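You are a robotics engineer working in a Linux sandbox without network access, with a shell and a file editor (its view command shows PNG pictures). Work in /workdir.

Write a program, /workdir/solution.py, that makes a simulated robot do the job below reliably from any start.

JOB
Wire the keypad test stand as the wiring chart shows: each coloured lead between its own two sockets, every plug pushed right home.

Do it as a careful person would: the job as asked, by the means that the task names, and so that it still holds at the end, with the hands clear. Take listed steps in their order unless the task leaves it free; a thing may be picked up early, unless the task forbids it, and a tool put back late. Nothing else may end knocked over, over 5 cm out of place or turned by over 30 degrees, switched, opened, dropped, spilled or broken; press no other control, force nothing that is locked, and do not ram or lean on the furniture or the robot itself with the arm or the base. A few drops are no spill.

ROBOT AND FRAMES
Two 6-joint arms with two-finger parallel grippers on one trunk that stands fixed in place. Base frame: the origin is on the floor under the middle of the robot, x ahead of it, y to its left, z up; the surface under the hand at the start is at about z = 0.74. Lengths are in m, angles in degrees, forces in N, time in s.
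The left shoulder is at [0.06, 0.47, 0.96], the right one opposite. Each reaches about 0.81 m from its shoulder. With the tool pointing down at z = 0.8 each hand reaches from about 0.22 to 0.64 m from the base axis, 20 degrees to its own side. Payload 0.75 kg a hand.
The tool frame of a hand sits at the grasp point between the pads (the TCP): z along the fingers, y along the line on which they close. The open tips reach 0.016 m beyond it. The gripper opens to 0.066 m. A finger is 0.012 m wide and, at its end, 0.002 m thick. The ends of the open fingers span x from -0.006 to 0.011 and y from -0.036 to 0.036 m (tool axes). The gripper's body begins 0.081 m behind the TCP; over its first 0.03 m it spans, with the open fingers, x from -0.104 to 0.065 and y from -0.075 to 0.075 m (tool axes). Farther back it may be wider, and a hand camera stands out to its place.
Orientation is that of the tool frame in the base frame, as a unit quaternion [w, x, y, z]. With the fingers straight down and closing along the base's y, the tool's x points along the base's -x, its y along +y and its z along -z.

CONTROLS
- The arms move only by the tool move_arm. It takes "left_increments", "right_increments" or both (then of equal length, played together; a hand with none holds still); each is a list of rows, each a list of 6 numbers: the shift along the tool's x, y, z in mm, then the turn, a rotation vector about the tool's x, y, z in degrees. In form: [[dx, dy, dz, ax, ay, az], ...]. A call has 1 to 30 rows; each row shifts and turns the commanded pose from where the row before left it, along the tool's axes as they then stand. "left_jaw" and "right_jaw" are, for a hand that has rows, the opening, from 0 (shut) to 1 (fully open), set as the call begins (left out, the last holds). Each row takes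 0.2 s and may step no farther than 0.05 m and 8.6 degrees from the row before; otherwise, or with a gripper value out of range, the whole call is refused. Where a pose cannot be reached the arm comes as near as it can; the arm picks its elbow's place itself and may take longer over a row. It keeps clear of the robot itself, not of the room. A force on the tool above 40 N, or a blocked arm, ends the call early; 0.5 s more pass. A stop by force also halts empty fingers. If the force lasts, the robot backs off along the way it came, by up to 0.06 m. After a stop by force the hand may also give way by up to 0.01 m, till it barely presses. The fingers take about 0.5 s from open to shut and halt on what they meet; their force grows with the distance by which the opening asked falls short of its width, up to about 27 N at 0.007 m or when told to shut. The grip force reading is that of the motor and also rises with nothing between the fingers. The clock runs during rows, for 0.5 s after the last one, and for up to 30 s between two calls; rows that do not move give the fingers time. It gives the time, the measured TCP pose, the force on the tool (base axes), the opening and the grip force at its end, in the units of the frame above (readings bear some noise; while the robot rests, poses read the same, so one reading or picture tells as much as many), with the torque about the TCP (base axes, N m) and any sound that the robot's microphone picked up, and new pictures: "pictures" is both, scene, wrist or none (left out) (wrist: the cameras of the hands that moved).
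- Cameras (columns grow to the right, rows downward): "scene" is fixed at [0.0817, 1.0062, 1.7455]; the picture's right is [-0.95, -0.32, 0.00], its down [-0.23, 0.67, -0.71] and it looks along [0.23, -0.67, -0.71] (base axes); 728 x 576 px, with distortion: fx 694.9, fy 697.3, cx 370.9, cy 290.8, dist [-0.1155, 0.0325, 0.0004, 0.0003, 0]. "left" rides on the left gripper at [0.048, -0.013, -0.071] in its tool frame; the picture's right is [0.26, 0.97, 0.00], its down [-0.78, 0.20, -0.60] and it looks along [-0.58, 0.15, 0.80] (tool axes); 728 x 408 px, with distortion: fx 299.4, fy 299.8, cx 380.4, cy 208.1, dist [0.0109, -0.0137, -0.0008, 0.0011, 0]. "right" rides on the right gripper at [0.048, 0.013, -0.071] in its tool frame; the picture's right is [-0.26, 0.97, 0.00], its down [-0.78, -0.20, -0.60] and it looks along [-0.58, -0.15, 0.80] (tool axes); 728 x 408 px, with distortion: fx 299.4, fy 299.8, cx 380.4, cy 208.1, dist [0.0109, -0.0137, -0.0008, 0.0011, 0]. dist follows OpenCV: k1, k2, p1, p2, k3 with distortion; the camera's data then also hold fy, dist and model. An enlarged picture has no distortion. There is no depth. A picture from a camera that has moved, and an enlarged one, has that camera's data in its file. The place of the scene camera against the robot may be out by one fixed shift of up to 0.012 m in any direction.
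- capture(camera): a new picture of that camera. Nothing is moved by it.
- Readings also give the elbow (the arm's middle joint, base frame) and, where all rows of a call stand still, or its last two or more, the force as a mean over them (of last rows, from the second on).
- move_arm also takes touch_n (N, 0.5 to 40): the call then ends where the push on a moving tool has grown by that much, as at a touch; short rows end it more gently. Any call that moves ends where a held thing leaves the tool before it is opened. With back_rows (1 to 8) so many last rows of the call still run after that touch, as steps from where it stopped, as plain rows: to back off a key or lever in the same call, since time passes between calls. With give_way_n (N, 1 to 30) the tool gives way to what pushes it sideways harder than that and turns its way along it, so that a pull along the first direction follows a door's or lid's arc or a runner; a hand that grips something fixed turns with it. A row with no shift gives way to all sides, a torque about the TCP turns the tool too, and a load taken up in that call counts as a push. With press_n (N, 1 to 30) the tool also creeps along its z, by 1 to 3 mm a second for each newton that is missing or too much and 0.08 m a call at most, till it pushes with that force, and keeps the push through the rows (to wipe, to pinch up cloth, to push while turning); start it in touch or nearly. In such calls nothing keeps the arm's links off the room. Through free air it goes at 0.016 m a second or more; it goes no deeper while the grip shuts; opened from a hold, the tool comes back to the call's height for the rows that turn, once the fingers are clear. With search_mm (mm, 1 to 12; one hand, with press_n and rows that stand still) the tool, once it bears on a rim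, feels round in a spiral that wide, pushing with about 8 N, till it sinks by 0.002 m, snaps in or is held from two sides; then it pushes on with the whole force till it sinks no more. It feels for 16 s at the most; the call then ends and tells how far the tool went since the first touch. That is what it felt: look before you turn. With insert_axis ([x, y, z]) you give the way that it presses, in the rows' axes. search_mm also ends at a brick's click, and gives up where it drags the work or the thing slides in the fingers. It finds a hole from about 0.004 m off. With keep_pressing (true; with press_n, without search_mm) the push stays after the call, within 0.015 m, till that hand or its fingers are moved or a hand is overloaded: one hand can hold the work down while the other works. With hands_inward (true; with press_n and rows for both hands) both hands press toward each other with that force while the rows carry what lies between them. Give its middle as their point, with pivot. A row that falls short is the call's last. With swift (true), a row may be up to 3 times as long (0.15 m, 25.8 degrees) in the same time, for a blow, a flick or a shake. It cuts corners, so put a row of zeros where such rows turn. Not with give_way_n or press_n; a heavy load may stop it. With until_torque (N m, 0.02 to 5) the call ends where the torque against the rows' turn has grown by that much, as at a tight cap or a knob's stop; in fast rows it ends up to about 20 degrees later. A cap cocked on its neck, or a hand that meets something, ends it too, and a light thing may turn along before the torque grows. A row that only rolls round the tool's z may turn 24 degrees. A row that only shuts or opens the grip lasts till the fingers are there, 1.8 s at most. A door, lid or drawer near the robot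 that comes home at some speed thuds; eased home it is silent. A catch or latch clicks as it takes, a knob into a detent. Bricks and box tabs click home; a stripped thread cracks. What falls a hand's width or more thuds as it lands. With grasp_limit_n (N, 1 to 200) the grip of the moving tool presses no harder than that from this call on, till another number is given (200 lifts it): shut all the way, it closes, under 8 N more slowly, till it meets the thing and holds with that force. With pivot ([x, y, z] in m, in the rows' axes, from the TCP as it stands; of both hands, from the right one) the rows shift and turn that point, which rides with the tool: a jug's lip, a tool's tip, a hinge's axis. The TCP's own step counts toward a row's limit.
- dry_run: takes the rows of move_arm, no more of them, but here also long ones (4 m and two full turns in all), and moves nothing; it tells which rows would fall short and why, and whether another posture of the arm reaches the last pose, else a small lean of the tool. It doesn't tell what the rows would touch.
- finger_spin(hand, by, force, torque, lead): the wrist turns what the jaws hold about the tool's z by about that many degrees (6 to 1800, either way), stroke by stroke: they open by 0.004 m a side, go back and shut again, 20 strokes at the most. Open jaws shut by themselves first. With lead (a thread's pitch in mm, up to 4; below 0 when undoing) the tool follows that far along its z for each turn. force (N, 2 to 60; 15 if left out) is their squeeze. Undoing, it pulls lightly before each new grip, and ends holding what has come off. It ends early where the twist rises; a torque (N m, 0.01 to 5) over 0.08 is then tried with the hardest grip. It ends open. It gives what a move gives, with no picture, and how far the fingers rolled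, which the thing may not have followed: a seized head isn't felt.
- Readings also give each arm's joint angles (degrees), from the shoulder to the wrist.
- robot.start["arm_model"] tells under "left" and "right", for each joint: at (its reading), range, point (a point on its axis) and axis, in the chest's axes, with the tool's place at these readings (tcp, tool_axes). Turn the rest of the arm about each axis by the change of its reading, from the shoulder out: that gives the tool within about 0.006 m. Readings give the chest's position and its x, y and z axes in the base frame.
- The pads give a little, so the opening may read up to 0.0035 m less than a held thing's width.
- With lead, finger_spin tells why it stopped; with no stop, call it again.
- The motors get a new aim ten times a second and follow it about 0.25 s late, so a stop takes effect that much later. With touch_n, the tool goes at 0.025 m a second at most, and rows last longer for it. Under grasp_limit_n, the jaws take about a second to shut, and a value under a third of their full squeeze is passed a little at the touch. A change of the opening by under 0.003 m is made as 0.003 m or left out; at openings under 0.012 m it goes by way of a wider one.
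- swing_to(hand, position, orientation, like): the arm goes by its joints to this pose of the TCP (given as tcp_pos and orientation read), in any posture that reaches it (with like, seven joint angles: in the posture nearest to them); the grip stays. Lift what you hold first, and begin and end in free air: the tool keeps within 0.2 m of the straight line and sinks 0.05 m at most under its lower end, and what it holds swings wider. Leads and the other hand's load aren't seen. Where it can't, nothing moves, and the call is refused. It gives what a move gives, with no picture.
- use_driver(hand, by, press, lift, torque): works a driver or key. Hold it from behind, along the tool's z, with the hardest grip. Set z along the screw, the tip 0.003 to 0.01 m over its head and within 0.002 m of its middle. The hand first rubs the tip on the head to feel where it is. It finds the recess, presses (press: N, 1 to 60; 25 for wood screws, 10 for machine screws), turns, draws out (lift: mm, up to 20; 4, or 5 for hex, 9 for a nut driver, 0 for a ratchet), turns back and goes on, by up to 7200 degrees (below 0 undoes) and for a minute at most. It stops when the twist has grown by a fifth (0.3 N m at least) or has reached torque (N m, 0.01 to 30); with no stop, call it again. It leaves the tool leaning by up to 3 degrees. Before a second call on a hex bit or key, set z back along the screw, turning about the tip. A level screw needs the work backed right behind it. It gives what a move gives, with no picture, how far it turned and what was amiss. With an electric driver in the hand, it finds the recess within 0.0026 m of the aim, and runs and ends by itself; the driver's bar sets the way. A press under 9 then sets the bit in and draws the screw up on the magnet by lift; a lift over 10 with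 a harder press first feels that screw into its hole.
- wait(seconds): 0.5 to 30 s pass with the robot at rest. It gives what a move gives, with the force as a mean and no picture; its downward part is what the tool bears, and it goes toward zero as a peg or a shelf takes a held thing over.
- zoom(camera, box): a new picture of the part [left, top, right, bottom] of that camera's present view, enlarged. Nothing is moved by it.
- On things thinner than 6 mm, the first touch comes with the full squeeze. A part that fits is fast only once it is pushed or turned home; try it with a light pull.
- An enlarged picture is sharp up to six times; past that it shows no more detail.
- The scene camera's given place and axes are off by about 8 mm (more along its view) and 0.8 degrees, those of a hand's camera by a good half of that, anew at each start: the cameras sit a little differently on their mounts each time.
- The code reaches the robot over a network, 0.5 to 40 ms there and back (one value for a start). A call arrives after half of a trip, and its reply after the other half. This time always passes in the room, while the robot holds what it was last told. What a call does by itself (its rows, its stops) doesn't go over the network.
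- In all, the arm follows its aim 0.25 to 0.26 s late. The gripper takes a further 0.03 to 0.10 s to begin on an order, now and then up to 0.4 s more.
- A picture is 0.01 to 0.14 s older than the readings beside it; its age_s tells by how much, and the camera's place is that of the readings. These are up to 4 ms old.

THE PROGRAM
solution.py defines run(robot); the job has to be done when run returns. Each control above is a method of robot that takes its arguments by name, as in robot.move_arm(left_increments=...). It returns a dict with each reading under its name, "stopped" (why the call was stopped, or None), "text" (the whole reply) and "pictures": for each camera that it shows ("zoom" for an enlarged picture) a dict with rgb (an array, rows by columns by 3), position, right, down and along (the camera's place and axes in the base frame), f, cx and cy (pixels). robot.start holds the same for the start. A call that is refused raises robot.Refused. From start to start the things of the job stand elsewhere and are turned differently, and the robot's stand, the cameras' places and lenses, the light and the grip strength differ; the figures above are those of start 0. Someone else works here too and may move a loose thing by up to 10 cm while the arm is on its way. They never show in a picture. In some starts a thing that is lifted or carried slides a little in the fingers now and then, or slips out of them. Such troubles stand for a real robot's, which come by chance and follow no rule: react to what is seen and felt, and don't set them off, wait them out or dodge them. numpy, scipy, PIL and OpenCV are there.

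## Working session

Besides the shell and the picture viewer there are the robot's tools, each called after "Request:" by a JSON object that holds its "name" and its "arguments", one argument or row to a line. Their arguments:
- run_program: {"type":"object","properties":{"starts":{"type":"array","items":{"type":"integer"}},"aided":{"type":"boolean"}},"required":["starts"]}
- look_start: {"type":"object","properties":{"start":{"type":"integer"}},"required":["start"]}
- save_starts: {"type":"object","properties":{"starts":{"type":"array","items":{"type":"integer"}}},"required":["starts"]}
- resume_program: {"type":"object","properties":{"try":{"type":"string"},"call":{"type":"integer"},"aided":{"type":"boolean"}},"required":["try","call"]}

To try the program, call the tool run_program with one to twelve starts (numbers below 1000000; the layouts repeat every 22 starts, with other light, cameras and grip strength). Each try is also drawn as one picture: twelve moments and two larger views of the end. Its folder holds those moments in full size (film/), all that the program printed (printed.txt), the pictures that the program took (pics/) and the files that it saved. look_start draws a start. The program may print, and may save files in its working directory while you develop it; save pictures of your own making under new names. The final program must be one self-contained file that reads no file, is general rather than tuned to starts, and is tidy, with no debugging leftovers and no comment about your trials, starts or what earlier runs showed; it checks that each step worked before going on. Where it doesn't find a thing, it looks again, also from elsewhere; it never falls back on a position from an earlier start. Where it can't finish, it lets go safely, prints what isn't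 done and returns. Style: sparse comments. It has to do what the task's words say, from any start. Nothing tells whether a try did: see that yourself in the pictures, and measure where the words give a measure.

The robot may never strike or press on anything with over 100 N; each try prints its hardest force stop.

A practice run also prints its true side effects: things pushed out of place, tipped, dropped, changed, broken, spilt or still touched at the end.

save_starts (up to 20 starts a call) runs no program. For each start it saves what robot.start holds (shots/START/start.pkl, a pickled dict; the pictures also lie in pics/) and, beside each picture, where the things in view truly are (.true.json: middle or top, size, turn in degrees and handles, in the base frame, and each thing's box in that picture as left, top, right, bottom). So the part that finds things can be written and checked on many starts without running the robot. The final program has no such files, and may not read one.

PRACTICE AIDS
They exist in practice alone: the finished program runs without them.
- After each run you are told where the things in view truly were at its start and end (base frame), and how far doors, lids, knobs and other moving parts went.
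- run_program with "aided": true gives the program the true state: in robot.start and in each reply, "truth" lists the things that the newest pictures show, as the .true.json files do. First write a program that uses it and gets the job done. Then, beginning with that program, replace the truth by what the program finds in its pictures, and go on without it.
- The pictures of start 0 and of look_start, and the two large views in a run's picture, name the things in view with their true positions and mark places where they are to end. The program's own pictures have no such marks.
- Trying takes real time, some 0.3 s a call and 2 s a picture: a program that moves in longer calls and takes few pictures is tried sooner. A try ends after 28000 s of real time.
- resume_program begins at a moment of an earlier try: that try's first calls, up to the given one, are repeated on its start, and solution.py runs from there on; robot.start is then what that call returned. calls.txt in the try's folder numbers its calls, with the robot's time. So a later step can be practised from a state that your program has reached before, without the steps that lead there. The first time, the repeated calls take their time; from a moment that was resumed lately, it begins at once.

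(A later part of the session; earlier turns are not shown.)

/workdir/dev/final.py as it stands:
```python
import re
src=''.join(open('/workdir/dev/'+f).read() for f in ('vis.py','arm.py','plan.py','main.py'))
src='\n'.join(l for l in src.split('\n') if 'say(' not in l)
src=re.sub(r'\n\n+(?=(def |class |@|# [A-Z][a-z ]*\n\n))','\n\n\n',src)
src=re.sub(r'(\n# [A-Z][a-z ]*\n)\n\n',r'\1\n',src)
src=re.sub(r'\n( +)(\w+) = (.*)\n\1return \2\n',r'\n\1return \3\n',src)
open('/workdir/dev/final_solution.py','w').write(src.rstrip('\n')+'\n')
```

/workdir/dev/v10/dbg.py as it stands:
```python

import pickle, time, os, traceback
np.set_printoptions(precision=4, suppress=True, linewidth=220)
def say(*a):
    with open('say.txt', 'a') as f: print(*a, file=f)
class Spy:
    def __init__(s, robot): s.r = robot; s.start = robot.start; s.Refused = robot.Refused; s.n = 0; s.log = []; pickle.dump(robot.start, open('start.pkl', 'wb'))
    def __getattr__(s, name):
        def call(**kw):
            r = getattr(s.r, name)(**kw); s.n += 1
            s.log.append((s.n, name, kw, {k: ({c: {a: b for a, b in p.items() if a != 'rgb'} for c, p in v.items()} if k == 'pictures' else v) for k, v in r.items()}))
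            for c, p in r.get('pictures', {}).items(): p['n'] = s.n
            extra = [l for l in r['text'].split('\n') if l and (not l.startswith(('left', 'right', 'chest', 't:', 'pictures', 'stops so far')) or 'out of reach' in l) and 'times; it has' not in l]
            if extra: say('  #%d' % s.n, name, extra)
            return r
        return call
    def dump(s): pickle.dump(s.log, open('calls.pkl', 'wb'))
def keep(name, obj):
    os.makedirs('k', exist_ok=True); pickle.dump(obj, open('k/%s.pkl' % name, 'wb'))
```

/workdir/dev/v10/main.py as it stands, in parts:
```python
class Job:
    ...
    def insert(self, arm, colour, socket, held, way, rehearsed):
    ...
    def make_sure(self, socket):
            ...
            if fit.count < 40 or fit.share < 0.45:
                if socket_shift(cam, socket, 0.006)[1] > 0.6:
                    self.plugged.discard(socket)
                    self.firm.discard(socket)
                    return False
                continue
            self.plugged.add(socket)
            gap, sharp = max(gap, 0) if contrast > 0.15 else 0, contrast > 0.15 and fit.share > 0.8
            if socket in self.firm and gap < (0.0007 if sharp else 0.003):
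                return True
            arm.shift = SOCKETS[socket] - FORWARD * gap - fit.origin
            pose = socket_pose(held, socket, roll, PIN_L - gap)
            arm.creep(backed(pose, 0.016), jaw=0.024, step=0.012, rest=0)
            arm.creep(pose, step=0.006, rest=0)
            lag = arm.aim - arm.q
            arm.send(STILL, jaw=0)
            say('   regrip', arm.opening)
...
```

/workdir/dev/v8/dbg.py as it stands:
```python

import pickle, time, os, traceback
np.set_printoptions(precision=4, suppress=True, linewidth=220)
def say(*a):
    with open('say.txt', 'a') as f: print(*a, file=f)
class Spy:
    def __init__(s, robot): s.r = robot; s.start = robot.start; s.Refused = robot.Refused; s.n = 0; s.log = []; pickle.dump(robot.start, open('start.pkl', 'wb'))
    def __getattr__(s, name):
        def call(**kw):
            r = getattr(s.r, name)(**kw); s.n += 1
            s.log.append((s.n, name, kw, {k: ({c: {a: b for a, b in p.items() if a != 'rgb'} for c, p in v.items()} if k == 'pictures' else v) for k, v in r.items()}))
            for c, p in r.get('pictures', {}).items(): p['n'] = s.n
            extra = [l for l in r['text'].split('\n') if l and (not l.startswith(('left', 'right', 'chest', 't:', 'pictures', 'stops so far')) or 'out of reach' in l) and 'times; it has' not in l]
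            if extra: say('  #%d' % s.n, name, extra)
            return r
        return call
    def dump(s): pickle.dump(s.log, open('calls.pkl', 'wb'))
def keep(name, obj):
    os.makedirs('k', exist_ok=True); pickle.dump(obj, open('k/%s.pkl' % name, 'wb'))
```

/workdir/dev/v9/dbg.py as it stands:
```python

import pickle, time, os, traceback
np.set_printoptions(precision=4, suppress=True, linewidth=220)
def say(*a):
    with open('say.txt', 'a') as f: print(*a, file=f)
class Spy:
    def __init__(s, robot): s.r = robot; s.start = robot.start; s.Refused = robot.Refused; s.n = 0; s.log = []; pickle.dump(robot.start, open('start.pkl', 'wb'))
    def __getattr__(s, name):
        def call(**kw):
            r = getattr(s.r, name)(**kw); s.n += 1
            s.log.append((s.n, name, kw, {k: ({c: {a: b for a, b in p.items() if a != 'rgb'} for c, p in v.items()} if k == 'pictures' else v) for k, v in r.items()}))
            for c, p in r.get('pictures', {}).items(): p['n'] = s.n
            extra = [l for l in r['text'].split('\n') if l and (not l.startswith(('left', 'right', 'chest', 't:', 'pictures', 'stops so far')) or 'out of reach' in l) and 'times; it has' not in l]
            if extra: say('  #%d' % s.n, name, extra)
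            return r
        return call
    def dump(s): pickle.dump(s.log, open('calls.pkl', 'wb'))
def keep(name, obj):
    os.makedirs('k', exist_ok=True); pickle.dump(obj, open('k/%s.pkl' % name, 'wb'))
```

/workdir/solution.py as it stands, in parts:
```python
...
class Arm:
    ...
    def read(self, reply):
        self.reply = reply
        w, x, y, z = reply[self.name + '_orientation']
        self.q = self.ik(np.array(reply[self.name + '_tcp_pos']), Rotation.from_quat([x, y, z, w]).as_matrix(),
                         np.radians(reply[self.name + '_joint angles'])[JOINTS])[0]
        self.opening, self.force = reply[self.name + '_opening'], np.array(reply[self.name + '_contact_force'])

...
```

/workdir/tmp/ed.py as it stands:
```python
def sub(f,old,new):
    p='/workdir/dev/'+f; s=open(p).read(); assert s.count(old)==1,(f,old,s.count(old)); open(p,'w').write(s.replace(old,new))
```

```bash
cd /workdir; cat dev/arm.py; grep -n "STROKES" dev/*.py | head
```

```text
# Moving an arm

def finger_corners(opening, side, up=0.03):
    k = up / 0.03
    c = np.array([[0.0075, 0, 0], [0.0075, 0.0016, 0], [-0.0025, 0, 0], [-0.0025, 0.0016, 0],
                  [0.0075 + 0.0059 * k, 0.0016 + 0.0136 * k, -up], [-0.0025 - 0.0103 * k, 0.0028 * k, -up],
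                  [-0.0025 - 0.0103 * k, 0.0016 + 0.0136 * k, -up], [0.0075 + 0.0059 * k, 0.0028 * k, -up]])
    return (c + [0, opening / 2, TIP_Z]) * [1, side, 1]

class Arm:
    def __init__(self, robot, name, stand):
        self.robot, self.name, self.stand = robot, name, stand
        self.side = 1 if name == 'left' else -1
        m, chest = robot.start['arm_model'][name], np.array(robot.start['chest position'])
        self.q0, self.limits = np.radians(m['at'])[JOINTS], np.radians(m['range'])[JOINTS]
        self.points, self.axes = np.array(m['point'])[JOINTS] + chest, unit(np.array(m['axis'])[JOINTS])
        self.p0, self.R0 = np.array(m['tcp']) + chest, Rotation.from_matrix(np.array(m['tool_axes']).T).as_matrix()
        self.offset = np.zeros(6)
        self.slack, self.sense, self.heard = np.zeros(6), np.zeros(6), ''
        self.forget()
        self.read(robot.start)
        self.aim = self.sent = self.q.copy()
        cam, (p, R, _) = Cam(robot.start['pictures'][name]), self.fk(self.q)
        self.mount_R, self.mount_p = Rotation.from_matrix(R.T @ cam.R).as_matrix(), R.T @ (cam.p - p)
        self.lens = robot.start['pictures'][name]
        self.nominal = self.in_hand()

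    def fk(self, q):
        R, t, axes, points = np.eye(3), np.zeros(3), [], []
        for a, p, Rj in zip(self.axes, self.points, rotv(self.axes * (q - self.q0)[:, None])):
            axes.append(R @ a)
            points.append(R @ p + t)
            t, R = t + R @ (p - Rj @ p), R @ Rj
        tcp = R @ self.p0 + t
        return tcp, R @ self.R0, np.vstack([np.cross(axes, tcp - np.array(points)).T, np.transpose(axes)])

    def ik(self, p, R, q):
        weight = np.array([1, 1, 1, 0.2, 0.2, 0.2])
        for _ in range(40):
            at, axes, J = self.fk(q)
            e = np.r_[p - at, rotation_vector(R @ axes.T)] * weight
            if abs(e).max() < 2e-6:
                break
            J = J * weight[:, None]
            d = np.linalg.solve(J.T @ J + 1e-5 * np.eye(6), J.T @ e)
            q = np.clip(q + d * min(1, 0.4 / abs(d).max()), *self.limits.T)
        return q, np.linalg.norm(e)

    def read(self, reply):
        self.reply = reply
        w, x, y, z = reply[self.name + '_orientation']
        self.q = self.ik(np.array(reply[self.name + '_tcp_pos']), Rotation.from_quat([x, y, z, w]).as_matrix(),
                         np.radians(reply[self.name + '_joint angles'])[JOINTS])[0]
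        self.opening, self.force = reply[self.name + '_opening'], np.array(reply[self.name + '_contact_force'])

    def pose(self, q=None):
        p, R, _ = self.fk((self.q if q is None else q) + self.offset)
        back = turn('z', -self.stand[3])
        return back @ (p - self.stand[:3]) + self.shift, self.twist @ back @ R

    def joints(self, p, R, near=None):
        out = turn('z', self.stand[3])
        p, R = out @ (p - self.shift) + self.stand[:3], out @ self.twist.T @ R
        if near is None:
            near = np.radians([0, 20, 95, 0, 65, 0])
            near[0] = -self.side * np.arctan2(*(p - self.points[0])[1::-1])
            spin = self.fk(near)[1].T @ R
            near[5] = -self.side * np.arctan2(spin[1, 0] - spin[0, 1], spin[0, 0] + spin[1, 1])
        q, error = self.ik(p, R, near + self.offset)
        return q - self.offset, error

    def room(self, q):
        """The gap between the hand and the platform that the arms stand on."""
        p, R, _ = self.fk(q)
        return (p - R[:, 2] * 0.07 - PLATFORM)[[0, 2]].max()

    def nearest(self, p, R, near):
        inward = unit((self.points[0] - self.stand[:3] - p) * [1, 1, 0])
        for back in np.arange(0, 0.3, 0.01):
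            q, error = self.joints(p + inward * back, R, near)
            if error < 1e-3 and q[2] > np.radians(21):
                back and say('PULLED IN', self.name, p, back)
                self.room(q) < 0.006 and say('PUSHED OUT', self.name, p, self.room(q))
                lack = 0.006 - self.room(q)
                return q if lack < 0 else self.joints(p + inward * back + (FORWARD + UP) * lack, R, q)[0]
        raise Failed('a place is out of reach')

    def stands_at(self, cam):
        self.forget()
        R, (p0, R0) = cam.R @ self.mount_R.T, self.pose()
        self.shift, self.twist = cam.p - R @ self.mount_p - p0, R @ R0.T

    def forget(self):
        self.shift, self.twist = np.zeros(3), np.eye(3)

    def camera(self, pic=None, q=None):
        p, R = self.pose(q)
        return Cam(pic or self.lens, R @ self.mount_R, p + R @ self.mount_p)

    def in_hand(self, pic=None):
        return Cam(pic or self.lens, self.mount_R, self.mount_p)

    def unhidden(self, pic, grow=2):
        free = np.ones(pic['rgb'].shape[:2], np.uint8)
        for side in (1, -1):
            uv = self.in_hand(pic).px(finger_corners(self.opening, side, 0.07))
            cv2.fillConvexPoly(free, cv2.convexHull(np.clip(uv, -9000, 9000).round().astype(np.int32)), 0)
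        return cv2.erode(free, np.ones((2 * grow + 1,) * 2, np.uint8)).astype(np.float32)

    def rows(self, goal, step):
        start, (p, R, _), (p1, R1, _) = self.aim, self.fk(self.aim), self.fk(goal)
        turning = max(np.linalg.norm(rotation_vector(R.T @ R1)), abs(goal - start).max() * 0.7)
        n = int(max(1, np.ceil(np.linalg.norm(p1 - p) / step), np.ceil(turning / 0.14)))
        shift, out = (p1 - p) / n, []
        for i in range(1, n + 1):
            after = self.fk(start + (goal - start) * i / n)[1]
            w = np.degrees(rotation_vector(R.T @ after))
            parts = int(np.linalg.norm(w) // 8.5) + 1
            for k in range(parts):
                out.append(np.r_[(R @ rotv(np.radians(w) * k / parts)).T @ shift * 1000 / parts, w / parts].tolist())
            R = after
        self.aim = goal
        return out

    def send(self, rows, jaw=None, look=False):
        for i in range(0, len(rows), 30):
            args = {self.name + '_increments': rows[i:i + 30]}
            if jaw is not None:
                args[self.name + '_jaw'] = float(np.clip(jaw / 0.066, 0, 1))
            if look and i + 30 >= len(rows):
                args['pictures'] = 'wrist'
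            try:
                self.read(self.robot.move_arm(**args))
            except self.robot.Refused as refusal:
                self.aim = self.sent
                raise Failed(refusal)
            self.heard += str(self.reply.get('heard', ''))
            if self.reply['stopped'] or 'out of reach' in self.reply['text']:
                self.aim = self.sent = self.q.copy()
                self.slack = np.zeros(6)
                raise Failed(self.reply['stopped'] or 'the arm fell short')
        self.sent = self.aim
        return self.reply.get('pictures', {}).get(self.name)

    def move(self, *poses, step=0.04, rest=0, wait=0, **options):
        rows, goal = STILL * wait, self.q
        for p, R in round_the_rack(self.pose(), poses):
            last, (p0, R0) = goal, self.pose(goal)
            close = np.linalg.norm(rotation_vector(R0.T @ R)) < 0.5 and np.linalg.norm(p0 - p) < 0.1
            goal = self.nearest(p, R, last if close else None)
            sense = np.clip((goal - last) / 0.002, -1, 1)
            rows = rows + self.rows(goal + self.slack + sense * FRICTION, step)
        pic = self.send(rows + STILL * rest, **options)
        self.sense = sense
        change = self.sag() - self.slack
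        if len(rows) > 3 and abs(self.force).max() < 9:
            if self.opening > 0.016 and np.linalg.norm(self.fk(goal)[0] - self.fk(self.q)[0]) > 0.012:
                say('RESYNC', np.degrees(change).round(1))
                self.aim = self.sent = self.aim - change
            elif abs(change[:3]).max() < 0.05:
                self.slack[:3] += 0.2 * change[:3]
        say(self.name, 't %.1f' % self.reply['t'], 'move', len(rows), 'q', np.degrees(self.q).round(), 'mm', np.round((self.pose()[0] - p) * 1000, 1), 'F', self.force, 'open', self.opening)
        return pic

    def sag(self):
        return self.aim - self.q - self.sense * FRICTION

    def creep(self, *poses, step=0.005, rest=1, **options):
        rows, goal, sag = [], self.q, self.sag()
        for p, R in poses:
            last, goal = goal, self.joints(p, R, goal)[0]
            self.sense = np.where(abs(goal - last) > 0.001, np.sign(goal - last), self.sense)
            rows += self.rows(goal + sag + self.sense * FRICTION, step)
        pic = self.send(rows + STILL * rest, **options)
        say(self.name, 't %.1f' % self.reply['t'], 'creep', len(rows), 'mm', np.round((self.pose()[0] - p) * 1000, 1), 'F', self.force, 'open', self.opening)
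        return pic

    def ease(self, sag):
        """Takes the load off a hand that has come down on something. Returns whether it had."""
        loaded = self.force[2] > 8
        if loaded:
            self.sense = np.zeros(6)
            self.send(self.rows(self.q + sag, 0.02))
            say('   eased', self.force)
        return loaded

    def shove(self, goal):
        """Aims beyond what the hand bears on. A stop only takes the load off, so it is made once more."""
        for _ in range(2):
            try:
                return self.send(self.rows(goal, 0.045))
            except Failed as stop:
                if 'blocked' not in str(stop) or 'snap' in self.heard:
                    return

    def zoom(self, points, pad, cam=None):
        uv = (cam or self.camera()).px(np.array(points))
        width = np.clip(((np.ptp(uv, axis=0) + 2 * pad) * [1, 728 / 408]).max(), 122, 720)
        size = np.array([width, width * 408 / 728])
        corner = np.clip((uv.max(0) + uv.min(0) - size) / 2, 0, [728, 408] - size)
        return self.picture([int(round(v)) for v in (*corner, *(corner + size))])

    def picture(self, box):
        pic = self.robot.zoom(camera=self.name, box=box)['pictures']['zoom']
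        cam = Cam(pic)
        R = Rotation.from_matrix(cam.R @ self.nominal.R.T).as_matrix()
        self.q = self.ik(cam.p - R @ self.nominal.p, R, self.q)[0]
        return pic

    def finger_edges(self, cam):
        uv, normal = [], []
        for side in (1, -1):
            c = finger_corners(self.opening, side, 0.024)
            for a, b, n in ((4, 1, 24), (1, 0, 2), (0, 2, 12), (2, 5, 18)):
                u = cam.px(c[a] + (c[b] - c[a]) * np.linspace(0.1, 0.9, n)[:, None])
                uv.append(u)
                normal.append(np.tile(side * unit(u[-1] - u[0])[::-1] * [-1, 1], (n, 1)))
        return np.vstack(uv), np.vstack(normal)

    def calibrate_mount(self, pic):
        cam, g = self.in_hand(pic), brightness(pic['rgb'])
        uv, normal = self.finger_edges(cam)
        dark = cv2.GaussianBlur(cv2.morphologyEx(g, cv2.MORPH_CLOSE, np.ones((7, 7), np.uint8)), (0, 0), 2)

        def contrast(shift):
            u = self.finger_edges(cam.at(cam.R, cam.p + shift))[0]
            return np.nan_to_num(np.minimum(sample(dark, u + 7 * normal) - sample(dark, u - 7 * normal), 0.8)).mean()
        across, along = np.arange(-8, 9) * 0.0017, np.arange(-5, 6, 2) * 0.0033
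        shift = max((cam.R @ offset for offset in product(across, across, along)), key=contrast)
        x = np.r_[shift, 0, 0, 0]
        for half in (16, 10, 5, 3):
            uv, normal = self.finger_edges(cam.moved(x, cam.p))
            t = np.arange(-half, half + 0.1, 0.25)
            prof = np.exp(sample(g, uv[:, None] + normal[:, None] * t[:, None]))
            rise = np.nan_to_num(prof[:, 4:] - prof[:, :-4])
            hit, ok = uv + normal * t[rise.argmax(1) + 2, None], rise.max(1) > 7

            def errors(x):
                u, n = self.finger_edges(cam.moved(x, cam.p))
                return np.r_[((u - hit) * n).sum(1)[ok], x[3:] * 60]
            r = least_squares(errors, x, loss='cauchy', f_scale=max(0.6, half / 5), x_scale=[0.001] * 3 + [0.01] * 3)
            x = r.x
        say('mount', self.name, x[:3] * 1000, np.degrees(x[3:]), (abs(r.fun) < 1.2).sum(), len(uv))
        if (abs(r.fun) < 1.2).sum() < 0.6 * len(uv):
            return False
        cam = cam.moved(x, cam.p)
        self.mount_R, self.mount_p = cam.R, cam.p
        return True

dev/final_solution.py:47:STROKES = [(5, 0, 0), (10, 0, 0), (15, 0, 0), (19, 0, -2), (21, 0, -4), (22, 0, 2), (24, 0, -6), (24, -4, 0), (24, 4, -2),
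dev/final_solution.py:1442:    def push_home(self, arm, held, socket, roll, lag, strokes=STROKES):
dev/final_solution.py:1612:                self.push_home(arm, held, socket, roll, lag, STROKES[1:5] if light else STROKES)
dev/main.py:497:    def push_home(self, arm, held, socket, roll, lag, strokes=STROKES):
dev/main.py:676:                self.push_home(arm, held, socket, roll, lag, STROKES[1:5] if light else STROKES)
dev/vis.py:47:STROKES = [(5, 0, 0), (10, 0, 0), (15, 0, 0), (19, 0, -2), (21, 0, -4), (22, 0, 2), (24, 0, -6), (24, -4, 0), (24, 4, -2),
```

```bash
cd /workdir; sed -n 44,52p dev/vis.py; ls runs | tail -15; d=runs/043_start101; grep -n "seated 8\|===== yellow\|===== check" $d/printed.txt; ls $d | head
```

```text
FAINT, PLAIN, SURE, MAX_TRIES = 0.62, 0.75, 0.95, 20
TILTS, ROLLS = (5, 10, 15, 20, 25, 30), (0, 10, 20, 30, -10, -20)
AIMS = np.array([[0, 0, 0], [0, 0, 0], [0, 0, 0.8], [0, 0, -0.8], [0, 0.7, 0.4], [0, -0.7, 0.4]]) * 0.001
STROKES = [(5, 0, 0), (10, 0, 0), (15, 0, 0), (19, 0, -2), (21, 0, -4), (22, 0, 2), (24, 0, -6), (24, -4, 0), (24, 4, -2),
           (26, 0, -7), (26, 0, 4), (28, -3, -4), (28, 3, -4), (28, 0, 0)]

# Where to look from, and where to look: (x, y, z, yaw, tilt), (x, y, z, tilt) and (x, y)
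SOCKET_VIEWS = [(-0.15, 0.08, 0.2, 14, 30), (-0.13, 0.02, 0.15, 22, 36), (-0.2, 0.06, 0.22, 10, 38), (-0.14, 0.14, 0.16, 30, 36),
                (-0.09, 0.1, 0.22, 20, 24), (-0.14, 0.2, 0.24, 30, 30), (-0.2, 0.14, 0.2, 22, 38), (-0.14, -0.04, 0.24, 0, 32)]
041_start122
042_start101
042_start113
043_start101
043_start113
043_start123
043_start124
043_start125
043_start126
043_start127
043_start128
043_start129
043_start130
043_start131
043_start135
calls.pkl
calls.txt
film
film.png
pics
printed.txt
say.txt
solution.py
start.pkl
```

```bash
cd /workdir; grep -h "seated" runs/043_*/printed.txt runs/039_*/printed.txt runs/033_*/printed.txt | awk '{for(i=1;i<=NF;i++) if($i=="gap") print $3, $(i+1), $(i+2), $7}' | awk '{k=($1=="black")?"black":"col"; sharp=($3>0.15 && $4>0.8)?"sharp":"dull"; print k, sharp, $2}' | sort -k1,2 -k3,3n | uniq -c | awk '{printf "%s:%s:%s(%s) ", $2,$3,$4,$1} END{print ""}'; cat tmp/res.py
```

```text
# res.py ver run call [only-colour]: debug solution.py that goes on from the job's state at that call (practice only)
import sys,base64,zlib; sys.path.insert(0,'/workdir/tmp')
from rp import *
ver,run,call=sys.argv[1],sys.argv[2],int(sys.argv[3]); only=sys.argv[4:] 
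g=loadv(ver); r=Replay(run,call); r.dump=lambda:None; job=g['Job'](r)
try: job.work()
except Done: pass
def bare(p): return {k:v for k,v in p.items() if k not in('rgb','file')}
start={k:v for k,v in r.start.items() if k!='pictures'}; start['pictures']={n:bare(r.start['pictures'][n]) for n in('left','right')}
st=dict(start=start,stand=job.stand,arms=[{k:getattr(a,k) for k in('offset','slack','sense','q','aim','sent','mount_R','mount_p')} for a in job.arms],
  views=[(a.name,q,c.R,c.p,ang) for a,q,c,ang in job.views],job={k:getattr(job,k) for k in('wiring','lying','plugged','firm','under')},
  out=[a.name for a in job.out],blink=[a.name for a in job.blinkered],only=only)
blob=base64.b64encode(zlib.compress(pickle.dumps(st))).decode()
src=''.join(open('/workdir/dev/'+f).read() for f in ('vis.py','arm.py','plan.py','dbg.py','main.py'))
src+='''

def resumed(robot):
    import base64, zlib
    st = pickle.loads(zlib.decompress(base64.b64decode(%r)))
    now = robot.start
    for p in st['start']['pictures'].values(): p['rgb'] = np.zeros((408, 728, 3), np.uint8)
    robot.start = st['start']
    job = Job(robot); job.stand[:] = st['stand']; A = {a.name: a for a in job.arms}
    for a, s in zip(job.arms, st['arms']):
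        a.__dict__.update(s); lag = a.aim - a.q; a.read(now); a.aim = a.sent = a.q + lag
    job.views = [(A[n], q, Cam(A[n].lens, R, p), ang) for n, q, R, p, ang in st['views']]
    job.__dict__.update(st['job']); job.out = {A[n] for n in st['out']}; job.blinkered = {A[n] for n in st['blink']}
    for c in COLOURS:
        if st['only'] and c not in st['only']: job.tries[c] = MAX_TRIES; job.spare = getattr(job, 'spare', 0) + MAX_TRIES
    return job


def run(robot):
    robot = Spy(robot); say('')
    job = resumed(robot)
    try:
        job.wire_all()
        say('===== check')
        job.home = {s for s in sorted(job.plugged) if job.wiring[s] in ('black', 'red', 'green') and job.attempt(job.make_sure, s)}
    except Exception:
        say(traceback.format_exc())
    say('DONE', sorted(job.plugged), sorted(job.home))
    robot.dump()
''' % blob
src=src.replace("if sum(self.tries.values()) > 19","if sum(self.tries.values()) - getattr(self, 'spare', 0) > 19")
open('/workdir/solution.py','w').write(src); print(len(src), job.plugged)
```

```bash
cd /workdir; d=runs/043_start101; grep -n "seated 8\|===== yellow\|===== check" $d/say.txt; grep -h "seated" runs/043_*/say.txt runs/039_*/say.txt runs/033_*/say.txt | awk '{for(i=1;i<=NF;i++) if($i=="gap") print $3, $(i+1), $(i+2), $7}' | awk '{k=($1=="black")?"black":"col"; sharp=($3>0.15 && $4>0.8)?"sharp":"dull"; print k, sharp, $2}' | sort -k1,2 -k3,3n | uniq -c | awk '{printf "%s:%s:%s(%s) ", $2,$3,$4,$1} END{print ""}'
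```

```text
549:===== yellow [7, 8] call 265
595:===== yellow [8] call 287
760:===== check call 366
764:   seated 8 yellow right 20 160 0.91 [-0.2 -0.8 -0.2] [1.    0.009 0.005] gap 0.6 0.50 call 370
black:dull:-3.0(3) black:dull:-2.8(7) black:dull:-2.6(10) black:dull:-2.4(2) black:dull:-2.2(2) black:dull:-1.4(1) black:dull:-0.6(1) black:dull:-0.4(2) black:dull:-0.2(1) black:dull:0.0(5) black:dull:0.2(11) black:dull:0.4(8) black:dull:0.6(5) black:dull:0.8(2) black:dull:1.0(3) black:dull:1.2(1) black:dull:1.6(3) black:dull:1.8(3) black:dull:2.0(2) black:dull:2.2(4) black:dull:2.4(1) black:dull:3.0(1) black:dull:3.2(1) black:dull:3.6(1) black:dull:5.0(1) black:sharp:1.8(1) col:dull:-0.8(1) col:dull:-0.6(5) col:dull:-0.4(12) col:dull:-0.2(8) col:dull:0.0(4) col:dull:0.2(3) col:sharp:-0.8(1) col:sharp:-0.6(18) col:sharp:-0.4(70) col:sharp:-0.2(82) col:sharp:0.0(63) col:sharp:0.2(18) col:sharp:0.4(2) col:sharp:0.6(1) col:sharp:0.8(2) 
```

```bash
cd /workdir; d=runs/043_start101; awk '/===== yellow/{c++} c>=1' $d/say.txt | grep -n "push\|tip\|rest\|=====" | cut -c1-150 | head -70
```

```text
1:===== yellow [7, 8] call 265
17:      tip [-16.8  -6.1  -2. ] [0.5 1.2] F [-3.3  2.8  0.8] snap []
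24:      tip [-5.2  0.4  1.1] [-0.2  0.1] F [-2.3  3.2  0.2] snap []
26:      tip [-2.3 -0.9  1.6] [-0.3  0.7] F [-2.5  4.3  0.8] snap []
28:      tip [-1.1  0.2  0.3] [0.  0.5] F [-2.3  2.7  0.3] snap []
30:      tip [ 2.2 -0.3 -0.3] [0.1 0.2] F [-2.7  2.6  0.2]  []
31:   push 5 0 0 t 341.6 [ 0. -2.]
32:      tip [ 4.3 -0.2 -0.4] [-0.2  0.7] F [-6.   0.5  0.3]  []
33:   push 10 0 0 t 342.3 [-0.3481 -1.5691]
34:      tip [ 7.4  0.1 -0.1] [-0.3  0.8] F [-8.7 -1.2 -2.4]  []
35:   push 15 0 0 t 343.0 [-1.8033 -2.6748]
36:      tip [ 9.3  0.2 -0.2] [-0.6  0.8] F [-13.8  -0.1  -2.6]  []
38:   push 19 0 -2 t 343.7 [-2.8385 -4.147 ]
39:      tip [14.2 -0.2 -0.4] [-0.1  0.9] F [-19.6   1.2   1.7] snap []
40:   push 21 0 -4 t 344.4 [-3.1723 -4.176 ]
41:      tip [14.4 -0.7 -1. ] [-0.3  0.6] F [-25.7   4.8   8.6] snap []
42:      tip [14.2 -0.6 -0.4] [0.  0.5] F [-0.2  0.7 -0.3] snap []
43:   rest [ 0.0142 -0.0006 -0.0004]
47:===== yellow [8] call 287
64:      tip [-19.7  12.1   1.4] [-0.4  0.5] F [-1.9 -3.7  0.7]  []
71:      tip [-3.7 -1.9 -0.5] [0.3 0.4] F [ 0.4  0.5 -1.6]  []
73:      tip [-3.3  1.1  0.6] [0.5 0.5] F [-1.5 -1.6  0. ]  []
75:      tip [-0.7 -0.3  3.3] [-0.2  0.4] F [-1.4 -3.7  1. ]  []
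77:      tip [-2.5  2.   1.8] [0.  0.5] F [-0.5 -1.3  1.2]  []
79:      tip [-1.5 -1.4 -1.6] [0.  0.3] F [-0.1 -1.6  1.3]  []
81:      tip [ 2.1  0.2 -0.1] [-0.3  0.2] F [-3.7 -4.2  0.4]  []
82:   push 5 0 0 t 373.0 [ 0. -2.]
83:      tip [ 4.   0.5 -0.5] [-0.   0.4] F [-4.3  2.7  5.8]  []
84:   push 10 0 0 t 373.7 [2.3078 1.5366]
85:      tip [ 4.5  0.3 -0.4] [-0.1  0.5] F [-11.3  -0.4  -3.2]  []
86:   push 15 0 0 t 374.5 [2.5502 0.0957]
87:      tip [7.  0.2 0.1] [-0.1  0.8] F [-11.5   1.4  -5.8]  []
88:   push 19 0 -2 t 375.2 [ 4.0381 -3.0535]
89:      tip [ 8.9  0.5 -0.4] [0.2 0.8] F [-20.6  -1.5   3.6]  []
90:   push 21 0 -4 t 375.9 [ 3.8944 -2.1581]
91:      tip [ 9.3  0.5 -0.6] [0.2 0.7] F [-20.5  -1.9   4.8]  []
94:   push 22 0 2 t 378.6 [ 3.2167 -1.2776]
95:      tip [9.5 0.2 0. ] [0.3 0.9] F [ 0.  -1.1  0.3]  []
98:   push 24 0 -6 t 381.6 [ 3.2167 -1.2776]
99:      tip [ 9.7  0.5 -0.2] [0.8 1.2] F [-0.4 -1.2  0.6]  []
102:   push 24 -4 0 t 384.5 [ 3.2167 -1.2776]
103:      tip [9.8 0.4 0.3] [1.3 1.1] F [ 0.1 -1.   0. ]  []
104:   push 24 4 -2 t 385.4 [ 3.2167 -1.2776]
105:      tip [10.2  0.6 -0.6] [0.3 1.4] F [-22.3   1.    2. ]  []
108:   push 26 0 -7 t 387.7 [ 6.7812 -1.5067]
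109:      tip [12.7  0.3 -0. ] [0.7 1.4] F [-0.5 -0.3  0.5] snap []
111:   push 26 0 4 t 389.3 [ 6.7812 -1.5067]
112:      tip [12.9  0.4  0.1] [1.2 1.5] F [ 0.9 -0.6 -0.1] snap []
113:      tip [12.9  0.3  0.1] [1.  1.4] F [ 1.4 -0.3 -2.3] snap []
114:   rest [0.0129 0.0003 0.0001]
118:===== blue [6, 9] call 322
134:      tip [-19.4  10.3   0.5] [-0.3  1.2] F [-2.4 -3.   0.6] snap []
141:      tip [-3.7  1.3  0.2] [-0.2  0.6] F [-1.9 -2.4  1.8] snap []
143:      tip [-3.  -1.1 -0.6] [0.5 0.3] F [-3.1 -3.6  0.3] snap []
145:      tip [-1.1  0.4 -0.1] [0.4 0.4] F [-3.  -3.8  0.9] snap []
147:      tip [ 1.8  0.1 -0.4] [-0.   0.3] F [-2.8 -3.5  0.7]  []
148:   push 5 0 0 t 412.3 [ 0. -2.]
149:      tip [ 4.1  0.  -0.5] [-0.2  0.3] F [-7.3 -2.5  1.2]  []
150:   push 10 0 0 t 413.1 [-0.7333 -0.8932]
151:      tip [ 8.1  0.  -0.4] [-0.5  0.6] F [-12.   -0.7  -2.3]  []
152:   push 15 0 0 t 413.8 [-0.2684 -1.7786]
153:      tip [10.3  0.2 -0.7] [-0.2  0.7] F [-20.4  -3.7  -0.1]  []
155:   push 19 0 -2 t 414.5 [-1.6243 -1.4924]
156:      tip [13.9  0.3 -0.6] [0.1 0.8] F [-22.1   0.2   0.8] snap []
158:   push 21 0 -4 t 415.6 [-0.7571 -1.559 ]
159:      tip [13.6  0.2 -0.2] [-0.   0.7] F [ 0.1 -0.8  1.6] snap []
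160:      tip [13.6  0.2 -0.2] [-0.   0.7] F [-2.3 -3.1  2. ] snap []
161:   rest [ 0.0136  0.0002 -0.0002]
165:===== blue [6] call 344
181:      tip [-17.6  11.5  -0.1] [-1.1  2.4] F [-2.8 -5.8  1.8] snap []
```

```bash
cd /workdir; python - <<'E'
import sys; sys.path.insert(0,'tmp')
from ed import sub
sub('dev/main.py', "gap < (0.0007 if sharp else 0.003):", "gap < (0.00045 + 0.0001 * pushes if sharp else 0.003):")
E
grep -n "0.00045" dev/main.py; sed -i "s/in ('black', 'red', 'green') and/in (st_only() or COLOURS) and/" tmp/res.py; sed -i "s/^def run(robot):/def st_only():\n    return ONLY\n\n\ndef run(robot):/" tmp/res.py; sed -i "s/^src=src.replace(\"if sum/src+='\\\\nONLY=%r\\\\n'%only\nsrc=src.replace(\"if sum/" tmp/res.py; tail -22 tmp/res.py; (time timeout 560 python tmp/res.py v10 043_start101 366 yellow) 2>&1 | tail -5
```

```text
    return job


def st_only():
    return ONLY


def run(robot):
    robot = Spy(robot); say('')
    job = resumed(robot)
    try:
        job.wire_all()
        say('===== check')
        job.home = {s for s in sorted(job.plugged) if job.wiring[s] in (st_only() or COLOURS) and job.attempt(job.make_sure, s)}
    except Exception:
        say(traceback.format_exc())
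    say('DONE', sorted(job.plugged), sorted(job.home))
    robot.dump()
''' % blob
src+='\nONLY=%r\n'%only
src=src.replace("if sum(self.tries.values()) > 19","if sum(self.tries.values()) - getattr(self, 'spare', 0) > 19")
open('/workdir/solution.py','w').write(src); print(len(src), job.plugged)
97678 {0, 1, 2, 3, 4, 5, 6, 7, 8, 9}

real	0m58.810s
user	0m57.455s
sys	0m1.853sTraceback (most recent call last):
  File "<stdin>", line 3, in <module>
  File "/workdir/tmp/ed.py", line 2, in sub
    p='/workdir/dev/'+f; s=open(p).read(); assert s.count(old)==1,(f,old,s.count(old)); open(p,'w').write(s.replace(old,new))
                           ~~~~^^^
FileNotFoundError: [Errno 2] No such file or directory: '/workdir/dev/dev/main.py'
```

```bash
cd /workdir; python - <<'E'
import sys; sys.path.insert(0,'tmp')
from ed import sub
sub('main.py', "gap < (0.0007 if sharp else 0.003):", "gap < (0.00045 + 0.0001 * pushes if sharp else 0.003):")
s=open('solution.py').read(); assert s.count("gap < (0.0007 if sharp else 0.003):")==1
open('solution.py','w').write(s.replace("gap < (0.0007 if sharp else 0.003):", "gap < (0.00045 + 0.0001 * pushes if sharp else 0.003):"))
E
grep -n "0.00045" dev/main.py solution.py; sed -n 366,368p runs/043_start101/calls.txt | cut -c1-200
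```

```text
dev/main.py:661:            if socket in self.firm and gap < (0.00045 + 0.0001 * pushes if sharp else 0.003):
solution.py:1599:            if socket in self.firm and gap < (0.00045 + 0.0001 * pushes if sharp else 0.003):
366 450.0 s move_arm
367 452.2 s move_arm
368 452.2 s zoom
```

Request:
{"name": "resume_program", "arguments": {
  "try": "043_start101",
  "call": 366
}}

```text
start 101: the program ran to its end; ended at 457 s after 5 calls; force stops 0; side effects: none; picture: runs/044_start101/film.png
truly, at the start (base frame, m): black test lead middle [0.307, 0.394, 0.743]; black plug middle [0.372, 0.486, 0.746], turned -56.0 degrees; black plug middle [0.422, 0.411, 0.746], turned -56.0 degrees; red test lead middle [0.253, 0.283, 0.743]; red plug middle [0.344, 0.35, 0.746], turned -77.0 degrees; red plug middle [0.365, 0.263, 0.746], turned -77.0 degrees; green test lead middle [0.26, 0.093, 0.743]; green plug middle [0.358, 0.151, 0.746], turned -83.0 degrees; green plug middle [0.37, 0.062, 0.746], turned -83.0 degrees; yellow test lead middle [0.295, -0.034, 0.743]; yellow plug middle [0.397, 0.017, 0.746], turned -87.0 degrees; yellow plug middle [0.402, -0.073, 0.746], turned -87.0 degrees; blue test lead middle [0.295, -0.156, 0.743]; blue plug middle [0.407, -0.132, 0.746], turned -101.0 degrees; blue plug middle [0.39, -0.22, 0.746], turned -101.0 degrees; red test weight middle [0.28, 0.625, 0.748], turned -90.0 degrees
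truly, at the end (base frame, m): black test lead middle [0.353, 0.236, 0.77]; black plug middle [0.44, 0.135, 0.776], turned -90.0 degrees; black plug middle [0.44, 0.325, 0.776], turned -90.0 degrees; red test lead middle [0.341, 0.291, 0.757]; red plug middle [0.44, 0.367, 0.776], turned -90.0 degrees; red plug middle [0.44, 0.219, 0.776], turned -90.0 degrees; green test lead middle [0.339, 0.221, 0.758]; green plug middle [0.44, 0.283, 0.776], turned -90.0 degrees; green plug middle [0.44, 0.177, 0.776], turned -90.0 degrees; yellow test lead middle [0.337, 0.022, 0.758]; yellow plug middle [0.44, 0.051, 0.776], turned -90.0 degrees; yellow plug middle [0.439, -0.013, 0.776], turned -89.0 degrees; blue test lead middle [0.356, 0.014, 0.769]; blue plug middle [0.44, -0.055, 0.776], turned -91.0 degrees; blue plug middle [0.44, 0.092, 0.776], turned -89.0 degrees; wiring chart middle [0.743, 0.141, 0.873], turned -82.0 degrees
```

```bash
cd /workdir; cat runs/044_start101/say.txt | cut -c1-170; cat runs/044_start101/calls.txt | tail -7
```

```text
===== check
RESYNC [-17.2  -4.6 -27.4 -22.   52.5  -0.2]
right t 452.5 move 9 q [ 39. -18. 150.  23.  27.  18.] mm [ -40.   100.6 -126. ] F [0.9 1.9 0. ] open 0.0239
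left t 455.7 move 12 q [ 54.  43.  70. -18.  60.  61.] mm [ 4.8  0.7 -0.6] F [-3.   3.5 -0.1] open 0.0399
   seated 7 yellow left 15 181 0.95 [-1.1 -0.4  1.4] [ 1.     0.004 -0.009] gap -0.2 0.50 call 3
left t 457.1 move 2 q [ 58.  44.  69. -19.  49.  68.] mm [ 2.3  0.9 -1.8] F [-2.9  3.6  0.5] open 0.0399
   seated 8 yellow left 20 169 0.93 [-2.2 -0.3  1.9] [ 1.     0.019 -0.006] gap 0.2 0.50 call 5
DONE [0, 1, 2, 3, 4, 5, 6, 7, 8, 9] [7, 8]
365 447.0 s move_arm
366 450.0 s move_arm
367 452.5 s move_arm
368 455.7 s move_arm
369 455.7 s zoom
370 457.1 s move_arm
371 457.2 s zoom
```

```bash
cd /workdir; grep -h -B1 "   rest" runs/043_*/say.txt runs/039_*/say.txt runs/033_*/say.txt | grep "snap" | sed 's/.*tip \[ *//' | awk '{printf "%.1f\n", int($1*2)/2}' | sort -n | uniq -c | awk '{printf "%s(%s) ", $2,$1} END{print ""}'
```

```text
11.0(1) 12.0(1) 12.5(17) 13.0(39) 13.5(83) 14.0(96) 14.5(78) 15.0(19) 15.5(16) 16.0(3) 16.5(4) 17.0(1) 17.5(1) 20.0(1) 
```

```bash
cd /workdir; mkdir -p dev/v11 && cp dev/{vis,arm,plan,dbg,main}.py dev/v11/; python dev/final.py && cp dev/final_solution.py solution.py; python -m py_compile solution.py; wc solution.py; awk 'length>130{print FILENAME": "FNR}' solution.py; grep -n "say\b\|Spy\|truth\|open(\|traceback\|pickle" solution.py | grep -v "def open\|opened\|open_sockets" ; python -m pyflakes solution.py 2>&1 | head; grep -n "#" solution.py | cut -c1-150; head -30 solution.py; diff <(cat dev/v9/{vis,arm,plan,main}.py | grep -v "say(") <(cat dev/v11/{vis,arm,plan,main}.py | grep -v "say(")
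```

```text
 1690 10595 83216 solution.py
python3.13: No module named pyflakes
19:# The stand and the leads
34:# The arms
42:# Handling
50:# Where to look from, and where to look: (x, y, z, yaw, tilt), (x, y, z, tilt) and (x, y)
57:# First guesses for fitting a plug's outline: (direction, slide, pitch)
71:# Geometry
178:# Seeing the sockets and the chart
341:# Seeing the plugs
522:# Seeing the cords
605:# Moving an arm
848:# Planning
996:    # Finding the stand, the chart and the plugs
1157:    # Choosing
1255:    # Handling a plug
1501:            # A loop that hangs on the plug slides off its tail once the plug is ahead of the loop's sockets.
1552:        # What has failed twice running is not tried a third time.
1584:    # Checking
"""Wires the keypad test stand as its chart shows.

Places are given in the stand's frame: the origin is on the table under the middle socket, and x points into the sockets.
A pose is (position, axes) of the tool, and a plug is (origin, axis): the front of its body and the way its pin points.
"""
from collections import Counter, namedtuple
from contextlib import suppress
from functools import cache
from itertools import combinations, product

import cv2
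import numpy as np
from scipy.ndimage import map_coordinates, maximum_filter
from scipy.optimize import approx_fprime, least_squares
from scipy.spatial.transform import Rotation

FORWARD, UP = np.array([1., 0, 0]), np.array([0, 0, 1.])

# The stand and the leads
TABLE_Z, SOCKET_Z, PITCH = 0.74, 0.035, 0.042
SOCKET_Y = np.array([0.232, 0.190, 0.148, 0.084, 0.042, 0, -0.042, -0.084, -0.148, -0.190, -0.232])
SOCKETS = np.array([[0, y, SOCKET_Z] for y in SOCKET_Y])
R_HOLE, R_DISC = 0.0026, 0.00794
STAND_BOXES = [([0, -0.254, -1], [0.12, 0.254, 0.06]), ([0.005, -0.106, -1], [0.12, 0.106, 0.072])]
CHART_BOX, RACK_BOX = ([0.16, -0.33, -1], [1, 0.3, 0.3]), ([-0.02, -2, -1], [1, -0.46, 2])
TABLE_CORNER, FREE_X, FREE_Y = np.array([-0.275, -0.435]), (-0.245, -0.08), (-0.38, 0.42)
BODY_R, BODY_L, PIN_L, CORD_R = 0.0065, 0.0331, 0.0136, 0.0023
BODY = [(0, 0.00545), (-0.001, BODY_R), (0.001 - BODY_L, BODY_R), (-BODY_L, 0.00545)]
SLEEVE = [(-BODY_L, 0.004), (-BODY_L - 0.01, 0.0028)]
HUES = {'red': (2, 13), 'yellow': (47, 13), 'green': (138, 26), 'blue': (219, 17)}
706c706
<         change = self.aim - self.q - sense * FRICTION - self.slack
---
>         change = self.sag() - self.slack
713a714,716
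>     def sag(self):
>         return self.aim - self.q - self.sense * FRICTION
> 
715,716c718
<         rows, goal = [], self.q
<         middle = self.aim - self.q - self.sense * FRICTION
---
>         rows, goal, sag = [], self.q, self.sag()
720c722
<             rows += self.rows(goal + middle + self.sense * FRICTION, step)
---
>             rows += self.rows(goal + sag + self.sense * FRICTION, step)
723a726,733
>     def ease(self, sag):
>         """Takes the load off a hand that has come down on something. Returns whether it had."""
>         loaded = self.force[2] > 8
>         if loaded:
>             self.sense = np.zeros(6)
>             self.send(self.rows(self.q + sag, 0.02))
>         return loaded
> 
1220a1231,1233
>         above = [backed(entry, 0.035), backed(entry, 0.016)] if entry else [backed(pose, 0.016)]
>         arm.creep(*above, jaw=opening, step=0.012, rest=0)
>         sag = arm.sag()
1222,1225c1235,1237
<             arm.creep(backed(entry, 0.035), backed(entry, 0.016), jaw=opening, step=0.012, rest=0)
<             arm.creep(backed(entry, 0.0015), backed(pose, 0.0015), step=0.006, rest=0)
<         else:
<             arm.creep(backed(pose, 0.016), jaw=opening, step=0.012, rest=0)
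---
>             arm.creep(backed(entry, 0.003), backed(pose, 0.003), step=0.006, rest=0)
>             if arm.ease(sag):
>                 arm.creep(shifted(arm.pose(), UP * 0.004), backed(pose, 0.007), step=0.006, rest=0)
1228a1241
>         touched = arm.ease(sag)
1229a1243
>         return touched
1271,1272c1285,1286
<             self.grip(arm, shifted(pose, -UP * deeper), 0.018)
<             if arm.opening > 0.0006 or arm.force[2] > 8:
---
>             touched = self.grip(arm, shifted(pose, -UP * deeper), 0.018)
>             if touched or arm.opening > 0.0006:
1532c1546
<             if socket in self.firm and gap < (0.0007 if sharp else 0.003):
---
>             if socket in self.firm and gap < (0.00045 + 0.0001 * pushes if sharp else 0.003):
```

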